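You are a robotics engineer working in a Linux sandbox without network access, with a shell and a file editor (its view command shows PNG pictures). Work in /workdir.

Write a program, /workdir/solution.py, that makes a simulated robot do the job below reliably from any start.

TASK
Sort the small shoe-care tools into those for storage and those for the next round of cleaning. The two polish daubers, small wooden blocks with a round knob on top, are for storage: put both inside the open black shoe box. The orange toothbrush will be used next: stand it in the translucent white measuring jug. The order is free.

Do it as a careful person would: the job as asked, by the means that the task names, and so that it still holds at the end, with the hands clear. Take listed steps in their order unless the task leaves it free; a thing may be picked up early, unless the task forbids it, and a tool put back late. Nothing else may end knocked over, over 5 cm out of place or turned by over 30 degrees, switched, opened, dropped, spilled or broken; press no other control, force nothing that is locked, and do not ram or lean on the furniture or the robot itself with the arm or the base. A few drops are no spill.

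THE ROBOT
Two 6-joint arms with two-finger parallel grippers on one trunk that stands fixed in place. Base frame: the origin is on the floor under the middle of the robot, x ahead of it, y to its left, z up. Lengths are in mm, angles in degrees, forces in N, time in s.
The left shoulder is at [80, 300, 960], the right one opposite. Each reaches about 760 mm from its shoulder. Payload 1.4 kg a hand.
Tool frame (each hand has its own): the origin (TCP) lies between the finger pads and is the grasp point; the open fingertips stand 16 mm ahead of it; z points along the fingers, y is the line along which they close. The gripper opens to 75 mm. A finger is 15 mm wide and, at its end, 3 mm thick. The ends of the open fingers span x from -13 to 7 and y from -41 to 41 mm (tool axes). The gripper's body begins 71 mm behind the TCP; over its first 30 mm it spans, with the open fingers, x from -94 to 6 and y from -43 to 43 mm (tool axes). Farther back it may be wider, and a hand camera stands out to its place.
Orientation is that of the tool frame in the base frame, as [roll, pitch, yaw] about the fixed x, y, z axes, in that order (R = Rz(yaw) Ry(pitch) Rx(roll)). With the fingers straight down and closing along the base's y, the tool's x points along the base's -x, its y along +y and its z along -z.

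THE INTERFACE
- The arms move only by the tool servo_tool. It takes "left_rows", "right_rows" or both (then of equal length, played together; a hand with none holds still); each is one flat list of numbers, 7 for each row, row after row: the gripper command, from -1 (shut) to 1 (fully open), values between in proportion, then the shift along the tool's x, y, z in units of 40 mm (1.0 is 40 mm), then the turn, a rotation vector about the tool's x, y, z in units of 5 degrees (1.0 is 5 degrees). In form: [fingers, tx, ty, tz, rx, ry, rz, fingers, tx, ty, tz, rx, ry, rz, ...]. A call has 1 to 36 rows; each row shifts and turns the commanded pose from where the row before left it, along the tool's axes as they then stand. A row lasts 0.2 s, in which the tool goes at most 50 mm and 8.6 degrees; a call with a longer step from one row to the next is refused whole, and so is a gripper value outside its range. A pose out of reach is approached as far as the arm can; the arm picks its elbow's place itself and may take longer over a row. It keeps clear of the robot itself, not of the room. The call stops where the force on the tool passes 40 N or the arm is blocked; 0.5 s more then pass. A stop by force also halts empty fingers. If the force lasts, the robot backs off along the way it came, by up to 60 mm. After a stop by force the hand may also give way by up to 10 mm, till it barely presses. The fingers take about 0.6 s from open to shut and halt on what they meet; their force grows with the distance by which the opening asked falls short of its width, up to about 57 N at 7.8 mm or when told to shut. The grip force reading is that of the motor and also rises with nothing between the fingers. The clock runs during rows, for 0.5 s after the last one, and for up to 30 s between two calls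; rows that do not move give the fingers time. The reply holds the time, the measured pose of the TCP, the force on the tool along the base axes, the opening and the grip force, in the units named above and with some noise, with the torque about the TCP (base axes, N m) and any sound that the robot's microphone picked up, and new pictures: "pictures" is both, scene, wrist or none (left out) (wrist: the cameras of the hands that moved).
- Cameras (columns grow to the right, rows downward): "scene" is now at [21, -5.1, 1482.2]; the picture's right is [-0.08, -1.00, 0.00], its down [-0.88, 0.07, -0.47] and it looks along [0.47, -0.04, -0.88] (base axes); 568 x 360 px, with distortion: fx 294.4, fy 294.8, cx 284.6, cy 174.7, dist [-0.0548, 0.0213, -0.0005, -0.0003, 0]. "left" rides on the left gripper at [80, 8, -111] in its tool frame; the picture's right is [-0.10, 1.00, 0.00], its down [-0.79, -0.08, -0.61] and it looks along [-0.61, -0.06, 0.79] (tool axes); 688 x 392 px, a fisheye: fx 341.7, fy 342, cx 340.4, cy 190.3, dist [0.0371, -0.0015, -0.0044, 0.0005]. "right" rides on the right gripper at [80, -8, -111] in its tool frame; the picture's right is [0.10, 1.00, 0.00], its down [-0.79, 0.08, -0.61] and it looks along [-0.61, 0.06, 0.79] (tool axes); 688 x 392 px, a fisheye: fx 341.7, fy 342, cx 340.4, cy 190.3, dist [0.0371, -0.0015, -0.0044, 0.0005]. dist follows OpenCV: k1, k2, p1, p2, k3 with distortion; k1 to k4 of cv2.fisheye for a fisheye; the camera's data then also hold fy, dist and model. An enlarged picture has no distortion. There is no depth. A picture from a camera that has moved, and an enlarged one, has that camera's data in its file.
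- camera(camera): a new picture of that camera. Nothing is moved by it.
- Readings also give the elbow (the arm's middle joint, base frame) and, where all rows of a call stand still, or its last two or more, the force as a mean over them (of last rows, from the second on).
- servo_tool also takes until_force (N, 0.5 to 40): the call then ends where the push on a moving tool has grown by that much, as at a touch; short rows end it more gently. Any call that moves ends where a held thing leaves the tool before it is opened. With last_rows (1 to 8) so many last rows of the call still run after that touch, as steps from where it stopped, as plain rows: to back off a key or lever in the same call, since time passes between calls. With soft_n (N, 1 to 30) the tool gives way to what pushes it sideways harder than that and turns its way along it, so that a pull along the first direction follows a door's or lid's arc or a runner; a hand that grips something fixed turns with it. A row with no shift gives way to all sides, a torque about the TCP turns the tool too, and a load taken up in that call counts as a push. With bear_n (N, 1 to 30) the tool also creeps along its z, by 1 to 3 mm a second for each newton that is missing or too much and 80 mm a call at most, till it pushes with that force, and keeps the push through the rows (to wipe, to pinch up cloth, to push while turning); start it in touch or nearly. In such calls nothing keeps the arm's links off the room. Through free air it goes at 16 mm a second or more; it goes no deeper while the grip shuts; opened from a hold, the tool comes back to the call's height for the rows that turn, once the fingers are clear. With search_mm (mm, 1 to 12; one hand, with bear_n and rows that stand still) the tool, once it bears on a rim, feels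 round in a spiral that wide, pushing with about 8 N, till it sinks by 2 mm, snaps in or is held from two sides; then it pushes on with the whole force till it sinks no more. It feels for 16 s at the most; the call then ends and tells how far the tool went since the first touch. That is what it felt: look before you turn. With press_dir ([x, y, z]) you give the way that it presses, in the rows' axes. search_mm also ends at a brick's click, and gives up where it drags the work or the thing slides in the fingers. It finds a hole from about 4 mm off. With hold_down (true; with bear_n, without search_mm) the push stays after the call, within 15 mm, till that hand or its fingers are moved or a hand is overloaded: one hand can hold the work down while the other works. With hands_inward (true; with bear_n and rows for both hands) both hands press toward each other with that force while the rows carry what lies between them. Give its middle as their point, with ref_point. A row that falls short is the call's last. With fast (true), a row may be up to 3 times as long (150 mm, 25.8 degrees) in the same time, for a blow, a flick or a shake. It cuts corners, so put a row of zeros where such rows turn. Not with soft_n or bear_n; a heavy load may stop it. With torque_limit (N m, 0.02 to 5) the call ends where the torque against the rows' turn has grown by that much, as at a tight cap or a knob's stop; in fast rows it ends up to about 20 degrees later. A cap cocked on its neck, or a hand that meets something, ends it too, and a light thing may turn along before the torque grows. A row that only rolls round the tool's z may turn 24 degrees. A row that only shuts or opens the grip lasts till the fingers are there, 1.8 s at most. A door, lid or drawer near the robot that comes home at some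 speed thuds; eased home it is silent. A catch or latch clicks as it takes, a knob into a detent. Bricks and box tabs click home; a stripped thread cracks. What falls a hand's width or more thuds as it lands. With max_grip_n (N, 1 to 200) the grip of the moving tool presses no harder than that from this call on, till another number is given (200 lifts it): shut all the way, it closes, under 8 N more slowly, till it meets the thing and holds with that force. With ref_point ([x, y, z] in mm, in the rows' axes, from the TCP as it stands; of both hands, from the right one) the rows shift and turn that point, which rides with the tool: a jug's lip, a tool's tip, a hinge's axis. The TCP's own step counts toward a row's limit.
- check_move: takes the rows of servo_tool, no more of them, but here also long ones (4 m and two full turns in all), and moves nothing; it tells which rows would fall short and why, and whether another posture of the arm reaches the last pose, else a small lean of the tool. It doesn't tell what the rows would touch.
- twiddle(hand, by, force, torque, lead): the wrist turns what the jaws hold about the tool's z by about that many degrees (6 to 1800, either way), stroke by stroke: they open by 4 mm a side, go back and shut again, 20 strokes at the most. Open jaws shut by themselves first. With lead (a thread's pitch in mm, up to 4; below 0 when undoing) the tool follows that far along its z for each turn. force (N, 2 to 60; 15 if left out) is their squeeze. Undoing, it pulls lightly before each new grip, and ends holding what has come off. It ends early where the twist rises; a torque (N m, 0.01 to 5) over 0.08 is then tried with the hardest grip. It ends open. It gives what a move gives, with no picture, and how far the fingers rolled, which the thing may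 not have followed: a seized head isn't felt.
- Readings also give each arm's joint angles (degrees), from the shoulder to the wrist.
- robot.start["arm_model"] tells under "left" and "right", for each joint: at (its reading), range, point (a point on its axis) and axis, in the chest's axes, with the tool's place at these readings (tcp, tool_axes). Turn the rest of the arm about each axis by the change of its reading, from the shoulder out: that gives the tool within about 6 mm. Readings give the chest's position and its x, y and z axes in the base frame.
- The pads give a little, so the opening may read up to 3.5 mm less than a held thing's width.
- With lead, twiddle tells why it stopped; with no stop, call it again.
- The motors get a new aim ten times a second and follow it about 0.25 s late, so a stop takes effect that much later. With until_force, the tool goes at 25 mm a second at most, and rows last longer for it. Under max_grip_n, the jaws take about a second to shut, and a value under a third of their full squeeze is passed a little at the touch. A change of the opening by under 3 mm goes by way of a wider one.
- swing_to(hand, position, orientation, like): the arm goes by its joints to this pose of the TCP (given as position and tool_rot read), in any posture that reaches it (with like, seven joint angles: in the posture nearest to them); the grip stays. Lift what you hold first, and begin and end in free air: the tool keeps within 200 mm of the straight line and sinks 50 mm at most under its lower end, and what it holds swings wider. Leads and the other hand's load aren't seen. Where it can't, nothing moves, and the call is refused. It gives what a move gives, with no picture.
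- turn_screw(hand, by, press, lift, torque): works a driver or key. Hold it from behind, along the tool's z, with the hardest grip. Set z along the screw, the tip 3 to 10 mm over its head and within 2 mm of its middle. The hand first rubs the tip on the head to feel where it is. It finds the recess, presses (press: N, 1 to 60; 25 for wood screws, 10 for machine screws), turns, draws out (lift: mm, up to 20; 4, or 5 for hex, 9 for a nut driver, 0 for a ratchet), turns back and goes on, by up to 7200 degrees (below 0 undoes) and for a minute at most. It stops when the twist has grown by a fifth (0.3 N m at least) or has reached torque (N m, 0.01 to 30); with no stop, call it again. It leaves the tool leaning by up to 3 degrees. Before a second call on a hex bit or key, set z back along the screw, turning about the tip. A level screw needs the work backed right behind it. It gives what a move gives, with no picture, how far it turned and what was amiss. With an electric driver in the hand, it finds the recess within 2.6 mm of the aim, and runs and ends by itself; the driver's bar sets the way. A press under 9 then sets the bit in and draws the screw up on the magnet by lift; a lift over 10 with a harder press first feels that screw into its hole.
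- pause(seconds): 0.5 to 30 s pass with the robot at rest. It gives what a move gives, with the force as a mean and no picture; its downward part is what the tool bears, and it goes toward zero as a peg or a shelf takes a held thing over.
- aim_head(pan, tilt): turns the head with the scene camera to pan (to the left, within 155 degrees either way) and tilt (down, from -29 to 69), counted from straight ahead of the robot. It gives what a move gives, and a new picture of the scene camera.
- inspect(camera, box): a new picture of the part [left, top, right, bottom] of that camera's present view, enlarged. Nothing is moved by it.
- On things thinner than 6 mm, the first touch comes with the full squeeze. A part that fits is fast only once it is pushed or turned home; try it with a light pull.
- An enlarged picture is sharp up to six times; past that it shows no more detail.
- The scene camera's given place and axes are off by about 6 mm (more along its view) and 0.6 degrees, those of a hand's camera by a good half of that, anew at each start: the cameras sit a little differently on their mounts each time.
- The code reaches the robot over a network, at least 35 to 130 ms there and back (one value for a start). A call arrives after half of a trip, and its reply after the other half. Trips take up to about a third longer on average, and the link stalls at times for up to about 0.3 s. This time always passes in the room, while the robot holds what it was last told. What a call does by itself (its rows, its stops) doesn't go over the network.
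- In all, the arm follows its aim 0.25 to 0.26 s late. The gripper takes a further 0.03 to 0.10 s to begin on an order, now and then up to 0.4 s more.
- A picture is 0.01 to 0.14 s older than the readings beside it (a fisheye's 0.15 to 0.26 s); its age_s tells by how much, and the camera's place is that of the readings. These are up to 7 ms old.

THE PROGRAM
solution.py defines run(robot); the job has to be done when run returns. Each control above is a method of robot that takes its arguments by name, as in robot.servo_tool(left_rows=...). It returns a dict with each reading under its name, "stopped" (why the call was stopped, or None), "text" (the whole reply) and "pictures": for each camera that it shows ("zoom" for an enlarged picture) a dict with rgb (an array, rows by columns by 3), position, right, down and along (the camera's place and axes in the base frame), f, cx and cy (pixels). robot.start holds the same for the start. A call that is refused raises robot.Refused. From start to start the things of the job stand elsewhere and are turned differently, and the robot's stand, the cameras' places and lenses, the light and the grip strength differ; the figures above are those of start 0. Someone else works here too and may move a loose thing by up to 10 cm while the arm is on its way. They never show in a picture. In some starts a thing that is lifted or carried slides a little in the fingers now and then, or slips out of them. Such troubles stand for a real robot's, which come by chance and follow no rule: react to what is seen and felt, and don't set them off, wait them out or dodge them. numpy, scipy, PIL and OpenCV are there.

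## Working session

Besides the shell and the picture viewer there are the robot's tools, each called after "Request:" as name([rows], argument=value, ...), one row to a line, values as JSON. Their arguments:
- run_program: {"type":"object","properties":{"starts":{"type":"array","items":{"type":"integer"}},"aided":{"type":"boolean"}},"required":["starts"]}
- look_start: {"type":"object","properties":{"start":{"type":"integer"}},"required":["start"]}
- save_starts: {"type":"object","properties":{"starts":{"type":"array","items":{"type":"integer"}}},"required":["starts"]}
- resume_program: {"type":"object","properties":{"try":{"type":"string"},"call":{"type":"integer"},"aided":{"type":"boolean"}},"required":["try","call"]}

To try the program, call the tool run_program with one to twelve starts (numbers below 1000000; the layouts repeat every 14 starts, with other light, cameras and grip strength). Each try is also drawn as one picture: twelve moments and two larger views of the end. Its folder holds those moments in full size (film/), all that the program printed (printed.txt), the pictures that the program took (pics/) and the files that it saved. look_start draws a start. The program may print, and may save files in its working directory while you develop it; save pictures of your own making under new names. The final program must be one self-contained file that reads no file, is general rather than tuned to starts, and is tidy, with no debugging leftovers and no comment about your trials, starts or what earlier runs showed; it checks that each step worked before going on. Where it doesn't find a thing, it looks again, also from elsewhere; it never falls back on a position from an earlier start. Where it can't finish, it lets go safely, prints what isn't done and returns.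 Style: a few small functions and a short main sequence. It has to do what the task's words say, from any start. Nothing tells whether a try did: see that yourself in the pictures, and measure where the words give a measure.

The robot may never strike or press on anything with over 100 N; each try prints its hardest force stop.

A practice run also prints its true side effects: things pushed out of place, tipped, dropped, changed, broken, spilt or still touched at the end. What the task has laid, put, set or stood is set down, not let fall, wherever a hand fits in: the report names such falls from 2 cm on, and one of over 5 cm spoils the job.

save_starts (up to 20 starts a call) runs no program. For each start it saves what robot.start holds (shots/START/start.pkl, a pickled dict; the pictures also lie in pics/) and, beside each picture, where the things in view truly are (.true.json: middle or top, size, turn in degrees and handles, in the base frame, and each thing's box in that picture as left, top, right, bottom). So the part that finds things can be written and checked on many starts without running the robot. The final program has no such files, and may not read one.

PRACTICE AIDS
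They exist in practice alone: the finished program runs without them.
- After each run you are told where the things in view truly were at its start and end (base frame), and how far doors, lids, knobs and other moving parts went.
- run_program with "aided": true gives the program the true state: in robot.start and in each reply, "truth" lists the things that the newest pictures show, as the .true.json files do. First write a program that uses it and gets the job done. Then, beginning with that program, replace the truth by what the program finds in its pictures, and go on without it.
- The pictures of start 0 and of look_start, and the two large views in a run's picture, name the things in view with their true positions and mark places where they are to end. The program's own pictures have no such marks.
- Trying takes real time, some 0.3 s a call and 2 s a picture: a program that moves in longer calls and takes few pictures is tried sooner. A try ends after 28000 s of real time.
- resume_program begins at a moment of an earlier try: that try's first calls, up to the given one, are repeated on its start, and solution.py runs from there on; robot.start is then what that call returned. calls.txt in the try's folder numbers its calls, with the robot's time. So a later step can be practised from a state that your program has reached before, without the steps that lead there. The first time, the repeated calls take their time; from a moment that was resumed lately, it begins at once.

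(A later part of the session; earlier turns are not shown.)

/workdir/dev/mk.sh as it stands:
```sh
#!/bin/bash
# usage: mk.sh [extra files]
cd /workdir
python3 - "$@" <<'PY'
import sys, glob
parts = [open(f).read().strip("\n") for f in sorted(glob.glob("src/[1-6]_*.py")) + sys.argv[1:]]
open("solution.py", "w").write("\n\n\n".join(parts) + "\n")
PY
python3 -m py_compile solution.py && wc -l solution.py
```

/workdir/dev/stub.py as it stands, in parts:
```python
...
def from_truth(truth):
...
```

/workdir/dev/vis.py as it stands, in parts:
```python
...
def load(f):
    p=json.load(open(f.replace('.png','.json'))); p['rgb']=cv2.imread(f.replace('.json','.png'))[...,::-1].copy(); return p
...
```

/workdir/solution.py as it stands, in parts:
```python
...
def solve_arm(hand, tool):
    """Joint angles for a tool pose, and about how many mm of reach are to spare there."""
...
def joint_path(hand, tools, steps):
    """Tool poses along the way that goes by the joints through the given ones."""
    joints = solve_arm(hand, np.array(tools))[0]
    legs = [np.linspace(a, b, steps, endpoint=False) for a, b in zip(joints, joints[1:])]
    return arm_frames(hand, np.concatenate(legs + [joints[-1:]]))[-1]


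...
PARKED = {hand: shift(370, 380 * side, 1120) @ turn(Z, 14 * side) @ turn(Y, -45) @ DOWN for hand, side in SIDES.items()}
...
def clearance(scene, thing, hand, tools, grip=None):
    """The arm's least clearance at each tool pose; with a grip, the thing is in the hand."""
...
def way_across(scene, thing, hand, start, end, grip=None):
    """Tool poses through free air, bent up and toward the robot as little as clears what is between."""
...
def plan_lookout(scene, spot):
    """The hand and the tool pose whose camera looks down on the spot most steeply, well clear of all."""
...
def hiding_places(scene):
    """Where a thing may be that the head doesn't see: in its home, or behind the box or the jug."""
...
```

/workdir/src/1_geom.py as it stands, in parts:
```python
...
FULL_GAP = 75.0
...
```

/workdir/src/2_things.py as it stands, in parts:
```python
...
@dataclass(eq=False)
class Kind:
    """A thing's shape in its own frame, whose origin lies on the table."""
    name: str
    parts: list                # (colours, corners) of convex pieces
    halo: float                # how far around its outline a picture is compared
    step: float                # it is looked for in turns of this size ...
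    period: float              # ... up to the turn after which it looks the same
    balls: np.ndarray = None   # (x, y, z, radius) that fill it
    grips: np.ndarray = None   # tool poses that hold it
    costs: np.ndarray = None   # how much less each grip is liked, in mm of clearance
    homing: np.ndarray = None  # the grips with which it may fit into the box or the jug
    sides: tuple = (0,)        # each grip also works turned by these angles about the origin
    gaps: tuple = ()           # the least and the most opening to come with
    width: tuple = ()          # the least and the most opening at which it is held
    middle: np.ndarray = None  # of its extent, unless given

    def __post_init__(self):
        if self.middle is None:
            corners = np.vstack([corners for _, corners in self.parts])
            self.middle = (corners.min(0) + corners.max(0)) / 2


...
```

```bash
cd /workdir && cat src/6_main.py dev/trace.py
```

```text
# ---------------------------------------------------------------- the survey

WANTED = {"dauber": 2, "toothbrush": 1}
WORKPLACE = np.array([600.0, 30.0, TABLE + 50])
SPOTS = origin(combos(shift([480, 660]), shift(y=np.arange(-450, 451, 180))))


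class Head:
    """The head camera, with the offset that brings what it sees into line with the arms."""

    def __init__(self, robot):
        self.robot, self.offset = robot, np.zeros(3)

    def eye(self, pan=0):
        """Aim the head; gives a function that takes an enlarged view of what is around a centre."""
        frame = View(self.robot.aim_head(pan=pan, tilt=52)["pictures"]["scene"], WORKPLACE, 150)
        size = np.array(frame.open.shape[::-1])

        def look(centre, radius, things):
            pixel = np.clip(frame.project(centre - self.offset), 0, size)
            half = size / size[0] * radius * frame.camera["f"] / ((centre - frame.eye) @ frame.axes[2])
            box = np.clip([pixel - half, pixel + half], 0, size).astype(int).ravel().tolist()
            picture = self.robot.inspect(camera="scene", box=box)["pictures"]["zoom"]
            return View({**picture, "position": picture["position"] + self.offset}, centre, radius, things)
        return look


def hand_eye(hand):
    """The like for a picture of the hand's camera."""
    return partial(View, hand.robot.camera(camera=hand.name)["pictures"][hand.name])


def lacking(things, name):
    return WANTED[name] - sum(thing.kind.name == name for thing in things)


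def take_in(scene, look, centre):
    """Add to the scene what it lacks so far and this camera shows."""
    view = look(centre, 620, scene.standing)
    if not scene.box:
        box, jug = search(view, [BOX], SPOTS, 130), search(view, [JUG], SPOTS, 130)
        if min(box.score, jug.score) < SEEN:
            return
        scene.box, scene.jug = box, jug
    box, jug, *_ = known = [refine(view, thing, 40) for thing in scene.standing]
    for kinds in ([TOOTHBRUSH], DAUBERS, DAUBERS):
        view.pass_over(known)
        if lacking(scene.tools, kinds[0].name) and (thing := search(view, kinds[:2], SPOTS, 130)).score > SEEN - .1:
            close = look(middle(thing), 150, known + [thing])
            close.pass_over(known)
            thing = search(close, kinds, [middle(thing)], 45)
            if thing.score > SEEN and past_box_wall(box, middle(thing)) > 0:
                scene.loose.append(thing)
                known.append(thing)
    if lacking(scene.tools, "dauber"):
        scene.in_box = max(scene.in_box, daubers_in(view, box, lacking(scene.loose, "dauber")), key=len)
    if lacking(scene.tools, "toothbrush"):
        scene.in_jug = toothbrush_in(look(middle(jug), 190, known), jug)
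    if scene.clutter is None:
        map_table(view, scene)


def hiding_places(scene):
    """Where a thing may be that the head doesn't see: in its home, or behind the box or the jug."""
    homes = [middle(home) for name, home in (("dauber", scene.box), ("toothbrush", scene.jug))
             if lacking(scene.tools, name)]
    behind = [origin(thing.pose) * (X + Y) * (1 + 110 / norm(origin(thing.pose)[:2])) + (TABLE + 40) * Z
              for thing in (scene.box, scene.jug)]
    return homes + behind


def survey(head, hands, missed):
    """Find everything anew: with the head and, for what that doesn't show, with a hand from above."""
    scene = Scene(missed)
    for hand in hands.values():
        hand.park()
    for pan in (0, 25, -25):
        if not scene.box:
            take_in(scene, head.eye(pan), WORKPLACE + 8 * pan * Y)
    for spot in hiding_places(scene) if scene.box else ():
        if len(scene.tools) < sum(WANTED.values()) and (lookout := plan_lookout(scene, spot)):
            hand, tool = hands[lookout[0]], lookout[1]
            hand.follow(way_across(scene, scene.box, hand.name, hand.tool, tool))
            take_in(scene, hand_eye(hand), spot)
            hand.follow(way_across(scene, scene.box, hand.name, hand.tool, PARKED[hand.name]))
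    return scene


# ---------------------------------------------------------------- the steps of a move

def close_in(hand, scene, move):
    """From just short of the grip, correct the thing's pose by the hand's camera; False if it isn't there."""
    thing, planned = move.thing, move.thing.pose
    for _ in range(2):
        view = hand_eye(hand)(origin(thing.pose @ move.grip), 90, scene.standing)
        offset, score = sight(view, thing, move.grip)
        if score < .45 or norm(origin(thing.pose) + offset - origin(planned)) > 55:
            return False
        thing.pose = shift(*offset) @ thing.pose
        tool = thing.pose @ move.grip
        short = within_reach(hand.name, tool @ shift(z=8 - STANDOFF), origin(tool), spare=6)
        tool = within_reach(hand.name, short @ shift(z=STANDOFF - 8), origin(tool), spare=6)
        move.grip = np.linalg.inv(thing.pose) @ tool
        if not hand.reach([tool @ shift(z=8 - STANDOFF)], step=10, within=4):
            return False
        if norm(offset) < 12:
            break
    return True


def take(hand, scene, move):
    """Grip the thing and lift it; tells whether it is in the hand. What lies flat is gripped from the table up."""
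    thing, flat = move.thing, move.thing.kind is not DAUBERS[0]
    way = reach_way(hand.name, thing.pose, move.grip)
    hand.opening = roomy_gap(scene, thing, hand.name, way[0])
    if not (hand.reach(way_across(scene, thing, hand.name, hand.tool, way[-1]), within=8)
            and hand.reach(way[-2:0:-1], step=20, within=4)
            and close_in(hand, scene, move)
            and hand.reach([shift(z=14 if flat else 1) @ thing.pose @ move.grip], step=10)
            and (not flat or hand.touch_down(tries=1))):
        return False
    hand.set_fingers(0)
    least, most = thing.kind.width
    return least < hand.gap < most and hand.follow(lift_way(hand.name, thing.aside @ thing.pose, move.grip), step=20)


def realign(head, scene, move, miss):
    """Where the head missed the thing's place, it will have missed the others' in much the same way."""
    step = np.clip(.6 * miss, -20, 20) * (X + Y)
    head.offset = head.offset + step
    for other in [scene.box, scene.jug] + scene.tools:
        if other is not move.thing:
            other.pose = shift(*step) @ other.pose
    if move.home and (better := way_home(scene, move.thing, move.grip)).quality > LEAST:
        move.goal, move.entry = better.goal, better.entry


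def bring(hand, scene, move):
    """Carry the thing to above its goal."""
    above = lift_way(hand.name, move.goal, move.grip, move.entry)[-1]
    return hand.reach(way_across(scene, move.thing, hand.name, hand.tool, above, move.grip), within=5)


def aim(head, hand, scene, move):
    """See that the box or the jug still stands there, and line the toothbrush up with the jug."""
    view = head.eye()(middle(move.home) + 60 * Z, 320, scene.standing)
    home = search(view, [move.home.kind], [middle(move.home)], 115)
    if home.score > SEEN and norm(middle(home) - middle(move.home)) > 25:
        return False
    if move.home.kind is JUG:
        held = Thing(TOOTHBRUSH, hand.tool @ np.linalg.inv(move.grip))
        seen = slide(view.narrowed("orange"), held, 45, doubt=.15)
        if seen.score > SEEN:
            move.goal = shift(*.6 * (origin(held.pose) - origin(seen.pose))) @ move.goal
    return True


def lower(hand, move):
    """Lower the thing until it rests on something; tells whether that is at its goal's height."""
    way = lift_way(hand.name, move.goal, move.grip, move.entry)
    hand.reach(way[-2:1:-1] + [shift(z=18) @ way[0]], step=15, within=4)
    return hand.holds(move.thing) and hand.touch_down() and hand.tool[2, 3] < way[0][2, 3] + 30


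def put(head, hand, scene, move):
    """Set the thing down at its goal or, where that fails, back where it was; tells whether at its goal."""
    if bring(hand, scene, move) and (not move.home or aim(head, hand, scene, move)) and lower(hand, move):
        return True
    if hand.holds(move.thing):
        hand.rise(move.entry)
        move.goal, move.entry = move.thing.aside @ move.thing.pose, LIFT
        bring(hand, scene, move)
        lower(hand, move)
    return False


def carry_out(head, hand, scene, move):
    """Make the move and leave with open fingers; where a step fails, its pose is shunned from then on."""
    seen, start = move.thing.pose, move.thing.pose @ move.grip
    if take(hand, scene, move):
        realign(head, scene, move, origin(move.thing.pose) - origin(seen))
        goal = move.goal @ move.grip
        if not put(head, hand, scene, move):
            scene.missed.append(goal)
    else:
        scene.missed.append(start)
        move.entry = LIFT
        if hand.holds(move.thing):
            hand.touch_down(tries=4)
    hand.set_fingers(max(roomy_gap(scene, move.thing, hand.name, hand.tool), min(hand.gap + 15, FULL_GAP)))
    hand.rise(move.entry)
    hand.follow(way_across(scene, move.thing, hand.name, hand.tool, PARKED[hand.name]))


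def report(scene):
    if not scene.box:
        print("Not done: the shoe box and the measuring jug weren't both found.")
    elif lacking(scene.in_box, "dauber") or lacking(scene.in_jug, "toothbrush"):
        print(f"Not done: {len(scene.in_box)} of 2 daubers seen in the box,",
              f"the toothbrush {'seen' if scene.in_jug else 'not seen'} in the jug,",
              f"{len(scene.loose)} of the tools still on the table.")
    else:
        print("Done: both daubers are in the box and the toothbrush stands in the jug.")


MOST_MOVES = 14


def run(robot):
    head, hands, missed = Head(robot), {name: Hand(robot, name) for name in SIDES}, []
    scene = survey(head, hands, missed)
    for _ in range(MOST_MOVES):
        move = plan_move(scene)
        if not move:
            break
        carry_out(head, hands[move.hand], scene, move)
        scene = survey(head, hands, missed)
    report(scene)


# ---- dev tracing
import time as _time
_T = open("trace.txt", "w")
def _log(*a):
    print(*a, file=_T, flush=True)
def _say(*a):
    print(*a); _log(*a)
def _r(v): return np.round(np.asarray(v, float)).astype(int).tolist()
def _yaw(p): return int(np.degrees(np.arctan2(p[1, 0], p[0, 0])))
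def _name(t): return t.kind.name[:3] + ("L" if t.kind in DAUBERS[1:] else "")
def _th(t): return f"{_name(t)}{_r(middle(t)[:2])}/{_yaw(t.pose)}:{t.score:.2f}"
_play = Hand.play
def _p(self, tools, **o):
    ok = _play(self, tools, **o)
    r = self.reading
    _log("  ", self.name[0], len(tools) - 1, "bear" if "bear_n" in o else "", "" if ok else "STOP " + str(r.get("stopped"))[15:90], "t", r["time_s"], "at", _r(origin(self.tool)), "gap", self.gap, "F", _r(r[self.name + "_ft_force"]),
         *(("want", _r(origin(tools[-1])), "sp", _r(solve_arm(self.name, tools[-1])[1])) if tools[-1][2, 3] else ()), r["text"].split("time_s")[0][:200].replace("\n", " ") if ok else "")
    if not ok: print("   stop:", self.name[0], "bear" if "bear_n" in o else "", str(r.get("stopped")).split("): ")[-1][:30], _r(origin(self.tool)), "gap", self.gap)
    return ok
Hand.play = _p
def _wrap(name, show):
    f = globals()[name]
    def g(*a, **k):
        out = f(*a, **k)
        show(out, a)
        return out
    globals()[name] = g
def _s(s, a):
    _log("survey", *(_th(t) for t in s.standing), "inbox", *(_th(t) for t in s.in_box), "injug", len(s.in_jug), "edge", s.edge, "offset", _r(a[0].offset))
    if len(s.tools) != 3 or any(t.kind in DAUBERS[1:] for t in s.tools): print("S", *(_th(t) for t in s.loose), "B", *(_th(t) for t in s.in_box), "J", len(s.in_jug))
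_wrap("survey", _s)
def _m(m, a):
    if m:
        _log(" M", m.hand[0], _name(m.thing), "->", m.home.kind.name[-3:] if m.home else _r(origin(m.goal)[:2]), f"Q{m.quality:.0f}", "tilt", _r(tilt_of((m.thing.pose @ m.grip)[None]))[0], "aslant", round((m.thing.pose @ m.grip)[2, 1], 2))
        print(f"{m.hand[0]}{_name(m.thing)[0]}{'' if m.home else '*'}{m.quality:.0f}", end=" ")
_wrap("plan_move", _m)
_wrap("sight", lambda o, a: (_log if o[1] > .6 and norm(o[0]) < 35 else _say)("  sight", _r(o[0]), f"{o[1]:.2f}"))
_wrap("plan_lookout", lambda o, a: _log("  lookout", _r(a[1]), o and (o[0], _r(origin(o[1])))))
def _t(o, a):
    (_log if o else _say)("  take", o, "gap", a[0].gap)
    if o and a[2].thing.kind is not DAUBERS[0]: a[0].robot.camera(camera=a[0].name)
_wrap("take", _t)
_wrap("bring", lambda o, a: (_log if o else _say)("  bring", o, "gap", a[0].gap))
_wrap("aim", lambda o, a: (_log if o else _say)("  aim", o, _r(origin(a[3].goal))))
def _l(o, a):
    dz = _r(a[0].tool[2, 3] - (a[1].goal @ a[1].grip)[2, 3])
    (_log if o and abs(dz) < 20 else _say)("  lower", bool(o), "dz", dz, "gap", a[0].gap)
_wrap("lower", _l)
```

```bash
cd /workdir && python3 - <<'E'
p='src/2_things.py'
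s=open(p).read()
s=s.replace("    gaps: tuple = ()           # the least and the most opening to come with\n",
            "    gaps: tuple = (FULL_GAP,) * 2  # the least and the most opening to come with\n")
# realign the comments of that block
import re
out=[];inblock=False
for l in s.split("\n"):
    if l.startswith("class Kind"): inblock=True
    if inblock and l.strip().startswith("def "): inblock=False
    if inblock and "  # " in l:
        a,b=l.split("  # ",1)
        l=a.rstrip().ljust(33)+"  # "+b.strip()
    out.append(l)
open(p,'w').write("\n".join(out))
E
sed -n 1,25p src/2_things.py; dev/mk.sh; cat dev/mc.py; cat dev/tp.py | head -60; ls runs 2>/dev/null | tail -5; ls
```

```text
# ---------------------------------------------------------------- the things

@dataclass(eq=False)
class Kind:
    """A thing's shape in its own frame, whose origin lies on the table."""
    name: str
    parts: list                    # (colours, corners) of convex pieces
    halo: float                    # how far around its outline a picture is compared
    step: float                    # it is looked for in turns of this size ...
    period: float                  # ... up to the turn after which it looks the same
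    balls: np.ndarray = None       # (x, y, z, radius) that fill it
    grips: np.ndarray = None       # tool poses that hold it
    costs: np.ndarray = None       # how much less each grip is liked, in mm of clearance
    homing: np.ndarray = None      # the grips with which it may fit into the box or the jug
    sides: tuple = (0,)            # each grip also works turned by these angles about the origin
    gaps: tuple = (FULL_GAP,) * 2  # the least and the most opening to come with
    width: tuple = ()              # the least and the most opening at which it is held
    middle: np.ndarray = None      # of its extent, unless given

    def __post_init__(self):
        if self.middle is None:
            corners = np.vstack([corners for _, corners in self.parts])
            self.middle = (corners.min(0) + corners.max(0)) / 2


1110 solution.py
import sys
src=open('dev/tp.py').read().split("if __name__")[0]; exec(src)
from multiprocessing import Pool
def dropped(seed,what):
    rng=np.random.default_rng(seed); sc=scn(seed%14)
    brush=[t for t in sc.loose if t.kind is TOOTHBRUSH][0]; daubers=[t for t in sc.loose if t is not brush]
    if what=='t':
        th,home=brush,sc.jug
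        for d,x in zip(daubers,(-50,50)): sc.loose.remove(d); sc.in_box.append(Thing(d.kind,sc.box.pose@shift(x,0,3)))
    else:
        th,home=daubers[rng.integers(2)],sc.box; th.kind=DAUBERS[rng.choice([0,1,1,1,2])]
    a,b=middle(th),middle(home); k=th.kind
    for _ in range(2000):
        c=a+(b-a)*rng.uniform(0,1.05)+rng.normal(0,40,3)
        P=shift(c[0],c[1],TABLE)@turn(Z,rng.uniform(0,360))@shift(-k.middle[0]); p=place(P,k.balls[:,:3])
        if (room_around(sc,th,p)-k.balls[:,3]).min()>0 and c[0]>sc.edge+5 and past_box_wall(sc.box,p).min()>0 and past_jug_wall(sc.jug,p).min()>0: th.pose=P; return sc,th,(room_around(sc,th,p)-k.balls[:,3]).min()
def one(a):
    sc,th,room=dropped(*a); start=f'{a[0]} k{DAUBERS.index(th.kind) if a[1]=="d" else ""} {middle(th)[:2].round()} yaw {np.degrees(np.arctan2(th.pose[1,0],th.pose[0,0])):.0f} room {room:.0f}'; Q=[]; t0=time.time()
    for k in range(8):
        if not sc.loose: break
        m=plan_move(sc)
        if not m: return False,start,Q,time.time()-t0
        Q.append(round(m.quality)); sc.loose.remove(m.thing); (sc.in_box if m.home else sc.loose).append(Thing(m.thing.kind,m.goal))
    return not sc.loose,start,Q,time.time()-t0
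if __name__=='__main__':
    n=int(sys.argv[2])
    with Pool(2) as P: R=P.map(one,[(s,sys.argv[1]) for s in range(n)],1)
    print('ok',sum(r[0] for r in R),'of',n,'lowQ',sum(r[0] and min(r[2])<3 for r in R),'moves',np.mean([len(r[2]) for r in R]),'time',np.mean([r[3] for r in R]))
    for r in R:
        if not r[0] or min(r[2])<3: print(r[0],r[1],r[2])
import sys,json,time,os
os.environ['OMP_NUM_THREADS']='1';os.environ['OPENBLAS_NUM_THREADS']='1'
exec(''.join(open(f'src/{n}').read() for n in ('1_geom.py','2_things.py','4_plan.py'))+open('dev/stub.py').read())
def scn(s):
    sc=from_truth(json.load(open(f'shots/{s%14}/pics/000_scene.true.json'))['things'])
    if s>=14:
        rng=np.random.default_rng(s)
        for _ in range(200):
            th=sc.loose[rng.integers(3)]; a=rng.uniform(0,6.3); d=rng.uniform(30,100)
            m=shift(th.kind.balls[:,0].mean())
            P=shift(d*np.cos(a),d*np.sin(a))@th.pose@m@turn(Z,rng.uniform(-30,30))@np.linalg.inv(m)
            b=place(P,th.kind.balls[:,:3])
            if (room_around(sc,th,b)-th.kind.balls[:,3]).min()>15 and origin(P@m)[0]>sc.edge+15 and past_box_wall(sc.box,origin(P@m))>0 and b[:,0].mean()<720: th.pose=P; break
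    return sc
def sim(s):
    sc=scn(s)
    for k in range(9):
        if not sc.loose: break
        t0=time.time(); m=plan_move(sc)
        if not m: print(s,'NONE',[(t.kind.name,origin(t.pose)) for t in sc.loose],flush=True); break
        th=m.thing
        a=lift_way(m.hand,th.pose,m.grip,LIFT)[-1]; b=lift_way(m.hand,m.goal,m.grip,m.entry)[-1]
        w=np.array(way_across(sc,th,m.hand,a,b,m.grip)); p=joint_path(m.hand,[a,*w],4)
        print(s,f't{time.time()-t0:.1f}',dmove(m),f'| room {clearance(sc,th,m.hand,p,m.grip).min():.0f} sp {solve_arm(m.hand,p)[1].min():.0f} top {p[:,2,3].max()-max(a[2,3],b[2,3]):.0f} xmin {p[:,0,3].min():.0f}',flush=True)
        sc.loose.remove(th)
        (sc.in_box if m.home else sc.loose).append(Thing(th.kind,m.goal))
if __name__=='__main__':
    for s in map(int,sys.argv[1:]): sim(s)
014_start133
014_start134
014_start135
014_start136
014_start137
__pycache__
dev
pics
runs
shots
solution.py
src
start0
```

```bash
cd /workdir && cat > dev/tl.py <<'E'
# lookout planning and ways on all layouts
import sys,json,time,os
os.environ['OMP_NUM_THREADS']='1';os.environ['OPENBLAS_NUM_THREADS']='1'
exec(open('solution.py').read()+"\n"+open('dev/stub.py').read())
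for s in range(14):
    sc=from_truth(json.load(open(f'shots/{s}/pics/000_scene.true.json'))['things'])
    keep=sc.loose; 
    for loose in ([],keep[:1]):
        sc.loose=loose; out=[]
        for spot in hiding_places(sc):
            lk=plan_lookout(sc,spot)
            if lk:
                h,t=lk
                w=np.array(way_across(sc,sc.box,h,PARKED[h],t)); p=joint_path(h,[PARKED[h],*w],4)
                w2=np.array(way_across(sc,sc.box,h,t,PARKED[h]))
                out.append(f'{h[0]} {clearance(sc,sc.box,h,p).min():.0f}/{solve_arm(h,p)[1].min():.0f}')
            else: out.append('none')
        print(s,out,end=' | ')
    print()
E
python3 dev/tl.py; dev/mk.sh dev/trace.py
```

```text
0 ['l 59/22', 'r 109/24', 'l 36/32', 'r 62/16'] | 0 ['l 59/22', 'r 109/24', 'l 36/32', 'r 62/16'] | 
1 ['l 97/20', 'r 109/16', 'l 62/30', 'r 62/24'] | 1 ['l 97/20', 'r 109/16', 'l 62/30', 'r 62/24'] | 
2 ['l 65/27', 'r 107/19', 'l 44/47', 'r 103/20'] | 2 ['l 65/27', 'r 107/19', 'l 44/47', 'r 103/20'] | 
3 ['l 79/29', 'r 110/20', 'l 51/31', 'r 108/19'] | 3 ['l 79/29', 'r 110/20', 'l 51/31', 'r 108/19'] | 
4 ['l 122/21', 'r 109/22', 'l 90/23', 'r 76/22'] | 4 ['l 122/21', 'r 109/22', 'l 90/23', 'r 76/22'] | 
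5 ['l 51/17', 'r 104/22', 'l 31/25', 'r 64/18'] | 5 ['l 51/17', 'r 104/22', 'l 31/25', 'r 64/18'] | 
6 ['l 76/32', 'r 103/24', 'l 35/17', 'r 70/26'] | 6 ['l 76/32', 'r 103/24', 'l 35/17', 'r 70/26'] | 
7 ['l 62/16', 'r 103/22', 'l 39/52', 'r 88/37'] | 7 ['l 62/16', 'r 103/22', 'l 39/52', 'r 88/37'] | 
8 ['l 100/20', 'r 103/26', 'l 48/24', 'r 72/21'] | 8 ['l 100/20', 'r 103/26', 'l 48/24', 'r 72/21'] | 
9 ['l 95/19', 'r 104/18', 'l 39/16', 'r 69/18'] | 9 ['l 95/19', 'r 104/18', 'l 39/16', 'r 69/18'] | 
10 ['l 109/18', 'r 134/20', 'l 31/23', 'r 74/24'] | 10 ['l 109/18', 'r 134/20', 'l 31/23', 'r 74/24'] | 
11 ['l 65/16', 'r 107/24', 'l 29/23', 'r 61/18'] | 11 ['l 65/16', 'r 107/24', 'l 29/23', 'r 61/18'] | 
12 ['l 65/27', 'r 108/20', 'l 29/28', 'r 103/18'] | 12 ['l 65/27', 'r 108/20', 'l 29/28', 'r 103/18'] | 
13 ['l 109/23', 'r 110/23', 'l 46/17', 'r 109/23'] | 13 ['l 109/23', 'r 110/23', 'l 46/17', 'r 109/23'] | 
1160 solution.py
```

Request:
run_program(starts=[138,139,140,141,142,143,144,145,146,147,148,149])

```text
start 138: the program ran to its end; ended at 221 s after 114 calls; force stops 0; side effects: none; picture: runs/015_start138/film.png
truly, at the start (base frame, mm): black polish dauber middle [617.0, 48.0, 790.0], turned -61.0 degrees; shoe box middle [593.0, 306.0, 808.0], turned 91.0 degrees; brown polish dauber middle [685.0, 73.0, 790.0], turned -152.0 degrees; toothbrush middle [711.0, -47.0, 758.0], turned -173.0 degrees; measuring jug middle [521.0, -281.0, 822.0], turned 166.0 degrees; wooden shoe brush middle [765.0, -285.0, 767.0], turned -32.0 degrees; front box flap middle [730.0, 535.0, 954.0], turned to 0.1 degrees (shut -245.0, open 0.0); scrubber handle middle [761.0, -121.0, 803.0], turned to 14.9 degrees (shut 0.0, open 80.0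); box lid middle [560.0, 670.0, 768.0], turned -90.0 degrees
truly, at the end (base frame, mm): black polish dauber middle [599.0, 304.0, 794.0], turned -31.0 degrees; shoe box middle [593.0, 306.0, 808.0], turned 91.0 degrees; brown polish dauber middle [575.0, 250.0, 794.0], turned -105.0 degrees; toothbrush middle [551.0, -305.0, 843.0], turned -65.0 degrees; measuring jug middle [521.0, -281.0, 822.0], turned 166.0 degrees; front box flap middle [730.0, 535.0, 954.0], turned to 0.1 degrees (shut -245.0, open 0.0)
truly, parts that move: front box flap turns from -245 (shut) to 0 (open) degrees: 0.1 at the start, 0.1 to 0.1 on the way, 0.1 at the end; scrubber handle turns from 0 (shut) to 80 (open) degrees: 14.9 at the start, 14.9 to 14.9 on the way, 14.9 at the end; right box flap turns from -255 (shut) to 0 (open) degrees: 0.1 at the start, 0.1 to 0.1 on the way, 0.1 at the end
ld20 rt15 ld*24 ld25 Done: both daubers are in the box and the toothbrush stands in the jug.

start 139: the program ran to its end; ended at 184 s after 92 calls; force stops 0; side effects: none; picture: runs/015_start139/film.png
truly, at the start (base frame, mm): black polish dauber middle [510.0, -3.0, 790.0], turned 157.0 degrees; shoe box middle [503.0, 263.0, 808.0], turned 1.0 degrees; brown polish dauber middle [648.0, 49.0, 790.0], turned -53.0 degrees; toothbrush middle [510.0, -155.0, 758.0], turned -180.0 degrees; measuring jug middle [470.0, -372.0, 822.0], turned 96.0 degrees; front box flap middle [680.0, 485.0, 954.0], turned to 0.1 degrees (shut -245.0, open 0.0); box lid middle [510.0, 620.0, 768.0], turned -90.0 degrees; charging lead plug middle [795.0, 281.0, 753.0], turned 165.0 degrees; wooden shoe brush middle [715.0, -335.0, 767.0], turned -32.0 degrees; scrubber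 handle middle [711.0, -171.0, 803.0], turned to 14.9 degrees (shut 0.0, open 80.0)
truly, at the end (base frame, mm): black polish dauber middle [486.0, 234.0, 794.0], turned -103.0 degrees; shoe box middle [503.0, 263.0, 808.0], turned 1.0 degrees; brown polish dauber middle [556.0, 260.0, 794.0], turned -31.0 degrees; toothbrush middle [481.0, -374.0, 840.0], turned 71.0 degrees; measuring jug middle [470.0, -372.0, 822.0], turned 96.0 degrees; front box flap middle [680.0, 485.0, 954.0], turned to 0.1 degrees (shut -245.0, open 0.0); box lid middle [510.0, 620.0, 768.0], turned -90.0 degrees
truly, parts that move: front box flap turns from -245 (shut) to 0 (open) degrees: 0.1 at the start, 0.1 to 0.1 on the way, 0.1 at the end; scrubber handle turns from 0 (shut) to 80 (open) degrees: 14.9 at the start, 14.9 to 14.9 on the way, 14.9 at the end; right box flap turns from -255 (shut) to 0 (open) degrees: 0.1 at the start, 0.1 to 0.1 on the way, 0.1 at the end
ld25 ld26 rt15 Done: both daubers are in the box and the toothbrush stands in the jug.

start 140: the program ran to its end; ended at 220 s after 106 calls; force stops 0; side effects: none; picture: runs/015_start140/film.png
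truly, at the start (base frame, mm): black polish dauber middle [464.0, -1.0, 790.0], turned -83.0 degrees; shoe box middle [584.0, 243.0, 808.0], turned -79.0 degrees; brown polish dauber middle [686.0, 21.0, 790.0], turned 33.0 degrees; toothbrush middle [518.0, -98.0, 758.0], turned 29.0 degrees; measuring jug middle [553.0, -283.0, 822.0], turned 172.0 degrees; box lid middle [560.0, 620.0, 768.0], turned -90.0 degrees; wooden shoe brush middle [765.0, -335.0, 767.0], turned -32.0 degrees; front box flap middle [730.0, 485.0, 954.0], turned to 0.1 degrees (shut -245.0, open 0.0); scrubber handle middle [761.0, -171.0, 803.0], turned to 14.9 degrees (shut 0.0, open 80.0); white scrubber middle [828.0, -205.0, 778.0], turned -27.0 degrees
truly, at the end (base frame, mm): black polish dauber middle [572.0, 238.0, 794.0], turned -32.0 degrees; shoe box middle [584.0, 243.0, 808.0], turned -79.0 degrees; brown polish dauber middle [622.0, 186.0, 794.0], turned -31.0 degrees; toothbrush middle [579.0, -294.0, 839.0], turned -63.0 degrees; measuring jug middle [553.0, -283.0, 822.0], turned 172.0 degrees; front box flap middle [730.0, 485.0, 954.0], turned to 0.1 degrees (shut -245.0, open 0.0)
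truly, parts that move: front box flap turns from -245 (shut) to 0 (open) degrees: 0.1 at the start, 0.1 to 0.1 on the way, 0.1 at the end; scrubber handle turns from 0 (shut) to 80 (open) degrees: 14.9 at the start, 14.9 to 14.9 on the way, 14.9 at the end; right box flap turns from -255 (shut) to 0 (open) degrees: 0.1 at the start, 0.1 to 0.1 on the way, 0.1 at the end
ld27 ld18 rt*19 rt25 Done: both daubers are in the box and the toothbrush stands in the jug.

start 141: the program ran to its end; ended at 175 s after 87 calls; force stops 0; side effects: none; picture: runs/015_start141/film.png
truly, at the start (base frame, mm): black polish dauber middle [475.0, 112.0, 790.0], turned -171.0 degrees; shoe box middle [528.0, 371.0, 808.0], turned 80.0 degrees; brown polish dauber middle [626.0, 121.0, 790.0], turned -107.0 degrees; toothbrush middle [528.0, -21.0, 758.0], turned -174.0 degrees; measuring jug middle [540.0, -249.0, 822.0], turned 179.0 degrees; wooden shoe brush middle [765.0, -235.0, 767.0], turned -32.0 degrees; scrubber handle middle [761.0, -71.0, 803.0], turned to 14.9 degrees (shut 0.0, open 80.0); front box flap middle [730.0, 585.0, 954.0], turned to 0.1 degrees (shut -245.0, open 0.0)
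truly, at the end (base frame, mm): black polish dauber middle [534.0, 397.0, 794.0], turned -134.0 degrees; shoe box middle [528.0, 371.0, 808.0], turned 80.0 degrees; brown polish dauber middle [521.0, 330.0, 794.0], turned 140.0 degrees; toothbrush middle [566.0, -259.0, 839.0], turned -53.0 degrees; measuring jug middle [540.0, -249.0, 822.0], turned 179.0 degrees
truly, parts that move: scrubber handle turns from 0 (shut) to 80 (open) degrees: 14.9 at the start, 14.9 to 14.9 on the way, 14.9 at the end; front box flap turns from -245 (shut) to 0 (open) degrees: 0.1 at the start, 0.1 to 0.1 on the way, 0.1 at the end; right box flap turns from -255 (shut) to 0 (open) degrees: 0.1 at the start, 0.1 to 0.1 on the way, 0.1 at the end
ld25 ld27 rt15 Done: both daubers are in the box and the toothbrush stands in the jug.

start 142: the program ran to its end; ended at 177 s after 88 calls; force stops 0; side effects: none; picture: runs/015_start142/film.png
truly, at the start (base frame, mm): black polish dauber middle [501.0, 69.0, 790.0], turned 166.0 degrees; shoe box middle [593.0, 280.0, 808.0], turned 80.0 degrees; brown polish dauber middle [705.0, -9.0, 790.0], turned -170.0 degrees; toothbrush middle [586.0, -97.0, 758.0], turned 162.0 degrees; measuring jug middle [523.0, -284.0, 822.0], turned 141.0 degrees; wooden shoe brush middle [765.0, -285.0, 767.0], turned -32.0 degrees; front box flap middle [730.0, 535.0, 954.0], turned to 0.1 degrees (shut -245.0, open 0.0); scrubber handle middle [761.0, -121.0, 803.0], turned to 14.9 degrees (shut 0.0, open 80.0); box lid middle [560.0, 670.0, 768.0], turned -90.0 degrees
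truly, at the end (base frame, mm): black polish dauber middle [544.0, 262.0, 794.0], turned -72.0 degrees; shoe box middle [593.0, 280.0, 808.0], turned 80.0 degrees; brown polish dauber middle [599.0, 306.0, 794.0], turned -97.0 degrees; toothbrush middle [540.0, -309.0, 840.0], turned -81.0 degrees; measuring jug middle [523.0, -283.0, 822.0], turned 142.0 degrees; front box flap middle [730.0, 535.0, 954.0], turned to 0.1 degrees (shut -245.0, open 0.0)
truly, parts that move: front box flap turns from -245 (shut) to 0 (open) degrees: 0.1 at the start, 0.1 to 0.1 on the way, 0.1 at the end; scrubber handle turns from 0 (shut) to 80 (open) degrees: 14.9 at the start, 14.9 to 14.9 on the way, 14.9 at the end; right box flap turns from -255 (shut) to 0 (open) degrees: 0.1 at the start, 0.1 to 0.1 on the way, 0.1 at the end
ld15 ld26 S too[586, -103]/161:0.98 B dau[604, 308]/89:0.76 dauL[560, 275]/15:0.62 J 0
rt15   lower True dz -20 gap 7.9
S B dau[616, 309]/18:0.76 dauL[575, 272]/22:0.67 J 1
Done: both daubers are in the box and the toothbrush stands in the jug.

start 143: the program ran to its end; ended at 442 s after 225 calls; force stops 0; side effects: none; picture: runs/015_start143/film.png
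truly, at the start (base frame, mm): black polish dauber middle [560.0, 116.0, 790.0], turned -59.0 degrees; shoe box middle [565.0, 282.0, 808.0], turned -1.0 degrees; brown polish dauber middle [664.0, 122.0, 790.0], turned -35.0 degrees; toothbrush middle [615.0, -18.0, 758.0], turned 1.0 degrees; measuring jug middle [482.0, -236.0, 822.0], turned 126.0 degrees; wooden shoe brush middle [715.0, -235.0, 767.0], turned -32.0 degrees; scrubber handle middle [711.0, -71.0, 803.0], turned to 14.9 degrees (shut 0.0, open 80.0); front box flap middle [680.0, 585.0, 954.0], turned to 0.1 degrees (shut -245.0, open 0.0); white scrubber middle [778.0, -105.0, 778.0], turned -27.0 degrees; scrubber pad middle [771.0, -101.0, 759.0]; box lid middle [510.0, 720.0, 768.0], turned -90.0 degrees
truly, at the end (base frame, mm): black polish dauber middle [499.0, 290.0, 794.0], turned -104.0 degrees; shoe box middle [565.0, 282.0, 808.0], turned -1.0 degrees; brown polish dauber middle [629.0, 279.0, 794.0], turned -60.0 degrees; toothbrush middle [498.0, -255.0, 832.0], turned -53.0 degrees; measuring jug middle [482.0, -236.0, 822.0], turned 126.0 degrees; front box flap middle [680.0, 585.0, 954.0], turned to 0.1 degrees (shut -245.0, open 0.0)
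truly, parts that move: scrubber handle turns from 0 (shut) to 80 (open) degrees: 14.9 at the start, 14.9 to 14.9 on the way, 14.9 at the end; front box flap turns from -245 (shut) to 0 (open) degrees: 0.1 at the start, 0.1 to 0.1 on the way, 0.1 at the end; right box flap turns from -255 (shut) to 0 (open) degrees: 0.1 at the start, 0.1 to 0.1 on the way, 0.1 at the end
ld22 ld24 lt*15 lt*25    stop: l  the held thing left the tool;  [504, 22, 817] gap 0.0
  take False gap 0.0
lt*20   take False gap 0.0
lt*19    stop: l  the held thing left the tool;  [530, 2, 917] gap 0.0
  take False gap 0.0
rt*19   sight [-18, 71, -25] 0.78
  take False gap 36.1
lt*19 rt25 Done: both daubers are in the box and the toothbrush stands in the jug.

start 144: the program ran to its end; ended at 185 s after 89 calls; force stops 0; side effects: none; picture: runs/015_start144/film.png
truly, at the start (base frame, mm): black polish dauber middle [471.0, 78.0, 790.0], turned 126.0 degrees; shoe box middle [473.0, 325.0, 808.0], turned -94.0 degrees; brown polish dauber middle [637.0, 167.0, 790.0], turned -88.0 degrees; toothbrush middle [470.0, -29.0, 758.0], turned 153.0 degrees; measuring jug middle [470.0, -252.0, 822.0], turned 13.0 degrees; front box flap middle [680.0, 535.0, 954.0], turned to 0.1 degrees (shut -245.0, open 0.0); box lid middle [510.0, 670.0, 768.0], turned -90.0 degrees; wooden shoe brush middle [715.0, -285.0, 767.0], turned -32.0 degrees
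truly, at the end (base frame, mm): black polish dauber middle [474.0, 343.0, 794.0], turned -53.0 degrees; shoe box middle [473.0, 325.0, 808.0], turned -94.0 degrees; brown polish dauber middle [473.0, 275.0, 794.0], turned 165.0 degrees; toothbrush middle [458.0, -260.0, 835.0], turned -78.0 degrees; measuring jug middle [470.0, -252.0, 822.0], turned 13.0 degrees; front box flap middle [680.0, 535.0, 954.0], turned to 0.1 degrees (shut -245.0, open 0.0)
truly, parts that move: front box flap turns from -245 (shut) to 0 (open) degrees: 0.1 at the start, 0.1 to 0.1 on the way, 0.1 at the end; scrubber handle turns from 0 (shut) to 80 (open) degrees: 14.9 at the start, 14.9 to 14.9 on the way, 14.9 at the end; right box flap turns from -255 (shut) to 0 (open) degrees: 0.1 at the start, 0.1 to 0.1 on the way, 0.1 at the end
ld20 ld27 rt25 Done: both daubers are in the box and the toothbrush stands in the jug.

start 145: the program ran to its end; ended at 234 s after 116 calls; force stops 0; side effects: none; picture: runs/015_start145/film.png
truly, at the start (base frame, mm): black polish dauber middle [534.0, 20.0, 790.0], turned -6.0 degrees; shoe box middle [592.0, 226.0, 808.0], turned -6.0 degrees; brown polish dauber middle [695.0, 71.0, 790.0], turned 52.0 degrees; toothbrush middle [516.0, -33.0, 758.0], turned 6.0 degrees; measuring jug middle [566.0, -191.0, 822.0], turned 65.0 degrees; wooden shoe brush middle [765.0, -285.0, 767.0], turned -32.0 degrees; front box flap middle [730.0, 535.0, 954.0], turned to 0.1 degrees (shut -245.0, open 0.0); box lid middle [560.0, 670.0, 768.0], turned -90.0 degrees; scrubber handle middle [761.0, -121.0, 803.0], turned to 14.9 degrees (shut 0.0, open 80.0)
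truly, at the end (base frame, mm): black polish dauber middle [617.0, 217.0, 794.0], turned -4.0 degrees; shoe box middle [592.0, 226.0, 808.0], turned -6.0 degrees; brown polish dauber middle [704.0, 189.0, 794.0], turned 14.0 degrees; toothbrush middle [573.0, -214.0, 839.0], turned -7.0 degrees; measuring jug middle [567.0, -191.0, 822.0], turned 66.0 degrees; front box flap middle [730.0, 535.0, 954.0], turned to 0.1 degrees (shut -245.0, open 0.0)
truly, parts that move: front box flap turns from -245 (shut) to 0 (open) degrees: 0.1 at the start, 0.1 to 0.1 on the way, 0.1 at the end; scrubber handle turns from 0 (shut) to 80 (open) degrees: 14.9 at the start, 14.9 to 14.9 on the way, 14.9 at the end; right box flap turns from -255 (shut) to 0 (open) degrees: 0.1 at the start, 0.1 to 0.1 on the way, 0.1 at the end
ld26 rt*13 rt19    stop: r bear the held thing left the tool;  [562, -204, 876] gap 0.0
  lower True dz -20 gap 0.0
ld7   lower True dz 20 gap 23.8
Done: both daubers are in the box and the toothbrush stands in the jug.

start 146: the program ran to its end; ended at 383 s after 181 calls; force stops 0; side effects: none; picture: runs/015_start146/film.png
truly, at the start (base frame, mm): black polish dauber middle [444.0, 24.0, 790.0], turned -87.0 degrees; shoe box middle [567.0, 227.0, 808.0], turned 89.0 degrees; brown polish dauber middle [651.0, 26.0, 790.0], turned 21.0 degrees; toothbrush middle [560.0, -90.0, 758.0], turned -19.0 degrees; measuring jug middle [521.0, -251.0, 822.0], turned 33.0 degrees; wooden shoe brush middle [715.0, -335.0, 767.0], turned -32.0 degrees; front box flap middle [680.0, 485.0, 954.0], turned to 0.1 degrees (shut -245.0, open 0.0); scrubber handle middle [711.0, -171.0, 803.0], turned to 14.9 degrees (shut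 0.0, open 80.0); box lid middle [510.0, 620.0, 768.0], turned -90.0 degrees; white scrubber middle [778.0, -205.0, 778.0], turned -27.0 degrees; scrubber pad middle [771.0, -201.0, 759.0]; charging lead plug middle [795.0, 281.0, 753.0], turned 165.0 degrees
truly, at the end (base frame, mm): black polish dauber middle [507.0, 217.0, 794.0], turned 57.0 degrees; shoe box middle [567.0, 227.0, 808.0], turned 89.0 degrees; brown polish dauber middle [571.0, 182.0, 794.0], turned -74.0 degrees; toothbrush middle [522.0, -252.0, 839.0], turned 34.0 degrees; measuring jug middle [521.0, -251.0, 822.0], turned 33.0 degrees; front box flap middle [680.0, 485.0, 954.0], turned to 0.1 degrees (shut -245.0, open 0.0); box lid middle [510.0, 620.0, 768.0], turned -90.0 degrees
truly, parts that move: front box flap turns from -245 (shut) to 0 (open) degrees: 0.1 at the start, 0.1 to 0.1 on the way, 0.1 at the end; scrubber handle turns from 0 (shut) to 80 (open) degrees: 14.9 at the start, 14.9 to 14.9 on the way, 14.9 at the end; right box flap turns from -255 (shut) to 0 (open) degrees: 0.1 at the start, 0.1 to 0.1 on the way, 0.1 at the end
ld28 lt*19 S too[438, 33]/-59:0.93 dau[646, 14]/18:0.89 B dauL[521, 209]/29:0.57 J 0
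rt25   sight [59, -51, -3] 1.03
  take False gap 36.0
S too[493, -31]/-59:0.94 dau[646, 14]/18:0.90 B dauL[521, 209]/29:0.57 J 0
rt*22 S too[487, -100]/150:0.96 dau[646, 21]/18:0.89 B dauL[519, 221]/22:0.59 J 0
rt25 S dau[646, 22]/20:0.90 B dauL[520, 222]/22:0.60 J 1
rd*13 S dau[542, -15]/-3:0.94 B dauL[522, 223]/28:0.59 J 1
ld26 S B dau[585, 177]/0:0.82 dauL[531, 219]/22:0.62 J 1
Done: both daubers are in the box and the toothbrush stands in the jug.

start 147: the program ran to its end; ended at 338 s after 175 calls; force stops 0; side effects: none; picture: runs/015_start147/film.png
truly, at the start (base frame, mm): black polish dauber middle [624.0, -47.0, 790.0], turned -54.0 degrees; shoe box middle [610.0, 240.0, 808.0], turned -90.0 degrees; brown polish dauber middle [683.0, 44.0, 790.0], turned 102.0 degrees; toothbrush middle [526.0, -87.0, 758.0], turned -73.0 degrees; measuring jug middle [581.0, -378.0, 822.0], turned -21.0 degrees; box lid middle [610.0, 620.0, 768.0], turned -90.0 degrees; front box flap middle [780.0, 485.0, 954.0], turned to 0.1 degrees (shut -245.0, open 0.0); wooden shoe brush middle [815.0, -335.0, 767.0], turned -32.0 degrees; scrubber handle middle [811.0, -171.0, 803.0], turned to 14.9 degrees (shut 0.0, open 80.0)
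truly, at the end (base frame, mm): black polish dauber middle [646.0, 139.0, 794.0], turned -90.0 degrees; shoe box middle [610.0, 240.0, 808.0], turned -90.0 degrees; brown polish dauber middle [615.0, 299.0, 794.0], turned 120.0 degrees; toothbrush middle [583.0, -362.0, 841.0], turned 51.0 degrees; measuring jug middle [581.0, -378.0, 822.0], turned -21.0 degrees
truly, parts that move: front box flap turns from -245 (shut) to 0 (open) degrees: 0.1 at the start, 0.1 to 0.1 on the way, 0.1 at the end; scrubber handle turns from 0 (shut) to 80 (open) degrees: 14.9 at the start, 14.9 to 14.9 on the way, 14.9 at the end; right box flap turns from -255 (shut) to 0 (open) degrees: 0.1 at the start, 0.1 to 0.1 on the way, 0.1 at the end
ld22 rt20   sight [6, -8, 92] 0.36
  take False gap 36.0
rt*22 rt21 rd*5   lower True dz 21 gap 23.7
ld17 Done: both daubers are in the box and the toothbrush stands in the jug.

start 148: the program ran to its end; ended at 242 s after 122 calls; force stops 0; side effects: none; picture: runs/015_start148/film.png
truly, at the start (base frame, mm): black polish dauber middle [644.0, -36.0, 790.0], turned 156.0 degrees; shoe box middle [512.0, 261.0, 808.0], turned -91.0 degrees; brown polish dauber middle [664.0, 31.0, 790.0], turned 67.0 degrees; toothbrush middle [512.0, -102.0, 758.0], turned 26.0 degrees; measuring jug middle [518.0, -357.0, 822.0], turned -43.0 degrees; box lid middle [560.0, 620.0, 768.0], turned -90.0 degrees; front box flap middle [730.0, 485.0, 954.0], turned to 0.1 degrees (shut -245.0, open 0.0); wooden shoe brush middle [765.0, -335.0, 767.0], turned -32.0 degrees; scrubber handle middle [761.0, -171.0, 803.0], turned to 14.9 degrees (shut 0.0, open 80.0)
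truly, at the end (base frame, mm): black polish dauber middle [528.0, 302.0, 794.0], turned -107.0 degrees; shoe box middle [512.0, 261.0, 808.0], turned -91.0 degrees; brown polish dauber middle [520.0, 203.0, 794.0], turned -14.0 degrees; toothbrush middle [519.0, -368.0, 843.0], turned -44.0 degrees; measuring jug middle [518.0, -357.0, 822.0], turned -43.0 degrees; front box flap middle [730.0, 485.0, 954.0], turned to 0.1 degrees (shut -245.0, open 0.0)
truly, parts that move: front box flap turns from -245 (shut) to 0 (open) degrees: 0.1 at the start, 0.1 to 0.1 on the way, 0.1 at the end; scrubber handle turns from 0 (shut) to 80 (open) degrees: 14.9 at the start, 14.9 to 14.9 on the way, 14.9 at the end; right box flap turns from -255 (shut) to 0 (open) degrees: 0.1 at the start, 0.1 to 0.1 on the way, 0.1 at the end
ld15 ld24 rt*25 rt25 Done: both daubers are in the box and the toothbrush stands in the jug.

start 149: the program ran to its end; ended at 175 s after 87 calls; force stops 0; side effects: none; picture: runs/015_start149/film.png
truly, at the start (base frame, mm): black polish dauber middle [571.0, -10.0, 790.0], turned -91.0 degrees; shoe box middle [530.0, 310.0, 808.0], turned -76.0 degrees; brown polish dauber middle [646.0, 7.0, 790.0], turned 162.0 degrees; toothbrush middle [518.0, 19.0, 758.0], turned -91.0 degrees; measuring jug middle [524.0, -312.0, 822.0], turned -83.0 degrees; wooden shoe brush middle [715.0, -285.0, 767.0], turned -32.0 degrees; scrubber handle middle [711.0, -121.0, 803.0], turned to 14.9 degrees (shut 0.0, open 80.0); front box flap middle [680.0, 535.0, 954.0], turned to 0.1 degrees (shut -245.0, open 0.0); box lid middle [510.0, 670.0, 768.0], turned -90.0 degrees; white scrubber middle [778.0, -155.0, 778.0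], turned -27.0 degrees; scrubber pad middle [771.0, -151.0, 759.0]; charging lead plug middle [795.0, 331.0, 753.0], turned 165.0 degrees
truly, at the end (base frame, mm): black polish dauber middle [518.0, 361.0, 794.0], turned 32.0 degrees; shoe box middle [530.0, 310.0, 808.0], turned -76.0 degrees; brown polish dauber middle [554.0, 269.0, 794.0], turned 103.0 degrees; toothbrush middle [538.0, -296.0, 840.0], turned 8.0 degrees; measuring jug middle [524.0, -312.0, 822.0], turned -83.0 degrees; front box flap middle [680.0, 535.0, 954.0], turned to 0.1 degrees (shut -245.0, open 0.0)
truly, parts that move: scrubber handle turns from 0 (shut) to 80 (open) degrees: 14.9 at the start, 14.9 to 14.9 on the way, 14.9 at the end; front box flap turns from -245 (shut) to 0 (open) degrees: 0.1 at the start, 0.1 to 0.1 on the way, 0.1 at the end; right box flap turns from -255 (shut) to 0 (open) degrees: 0.1 at the start, 0.1 to 0.1 on the way, 0.1 at the end
ld18 ld26 rt24 Done: both daubers are in the box and the toothbrush stands in the jug.
```

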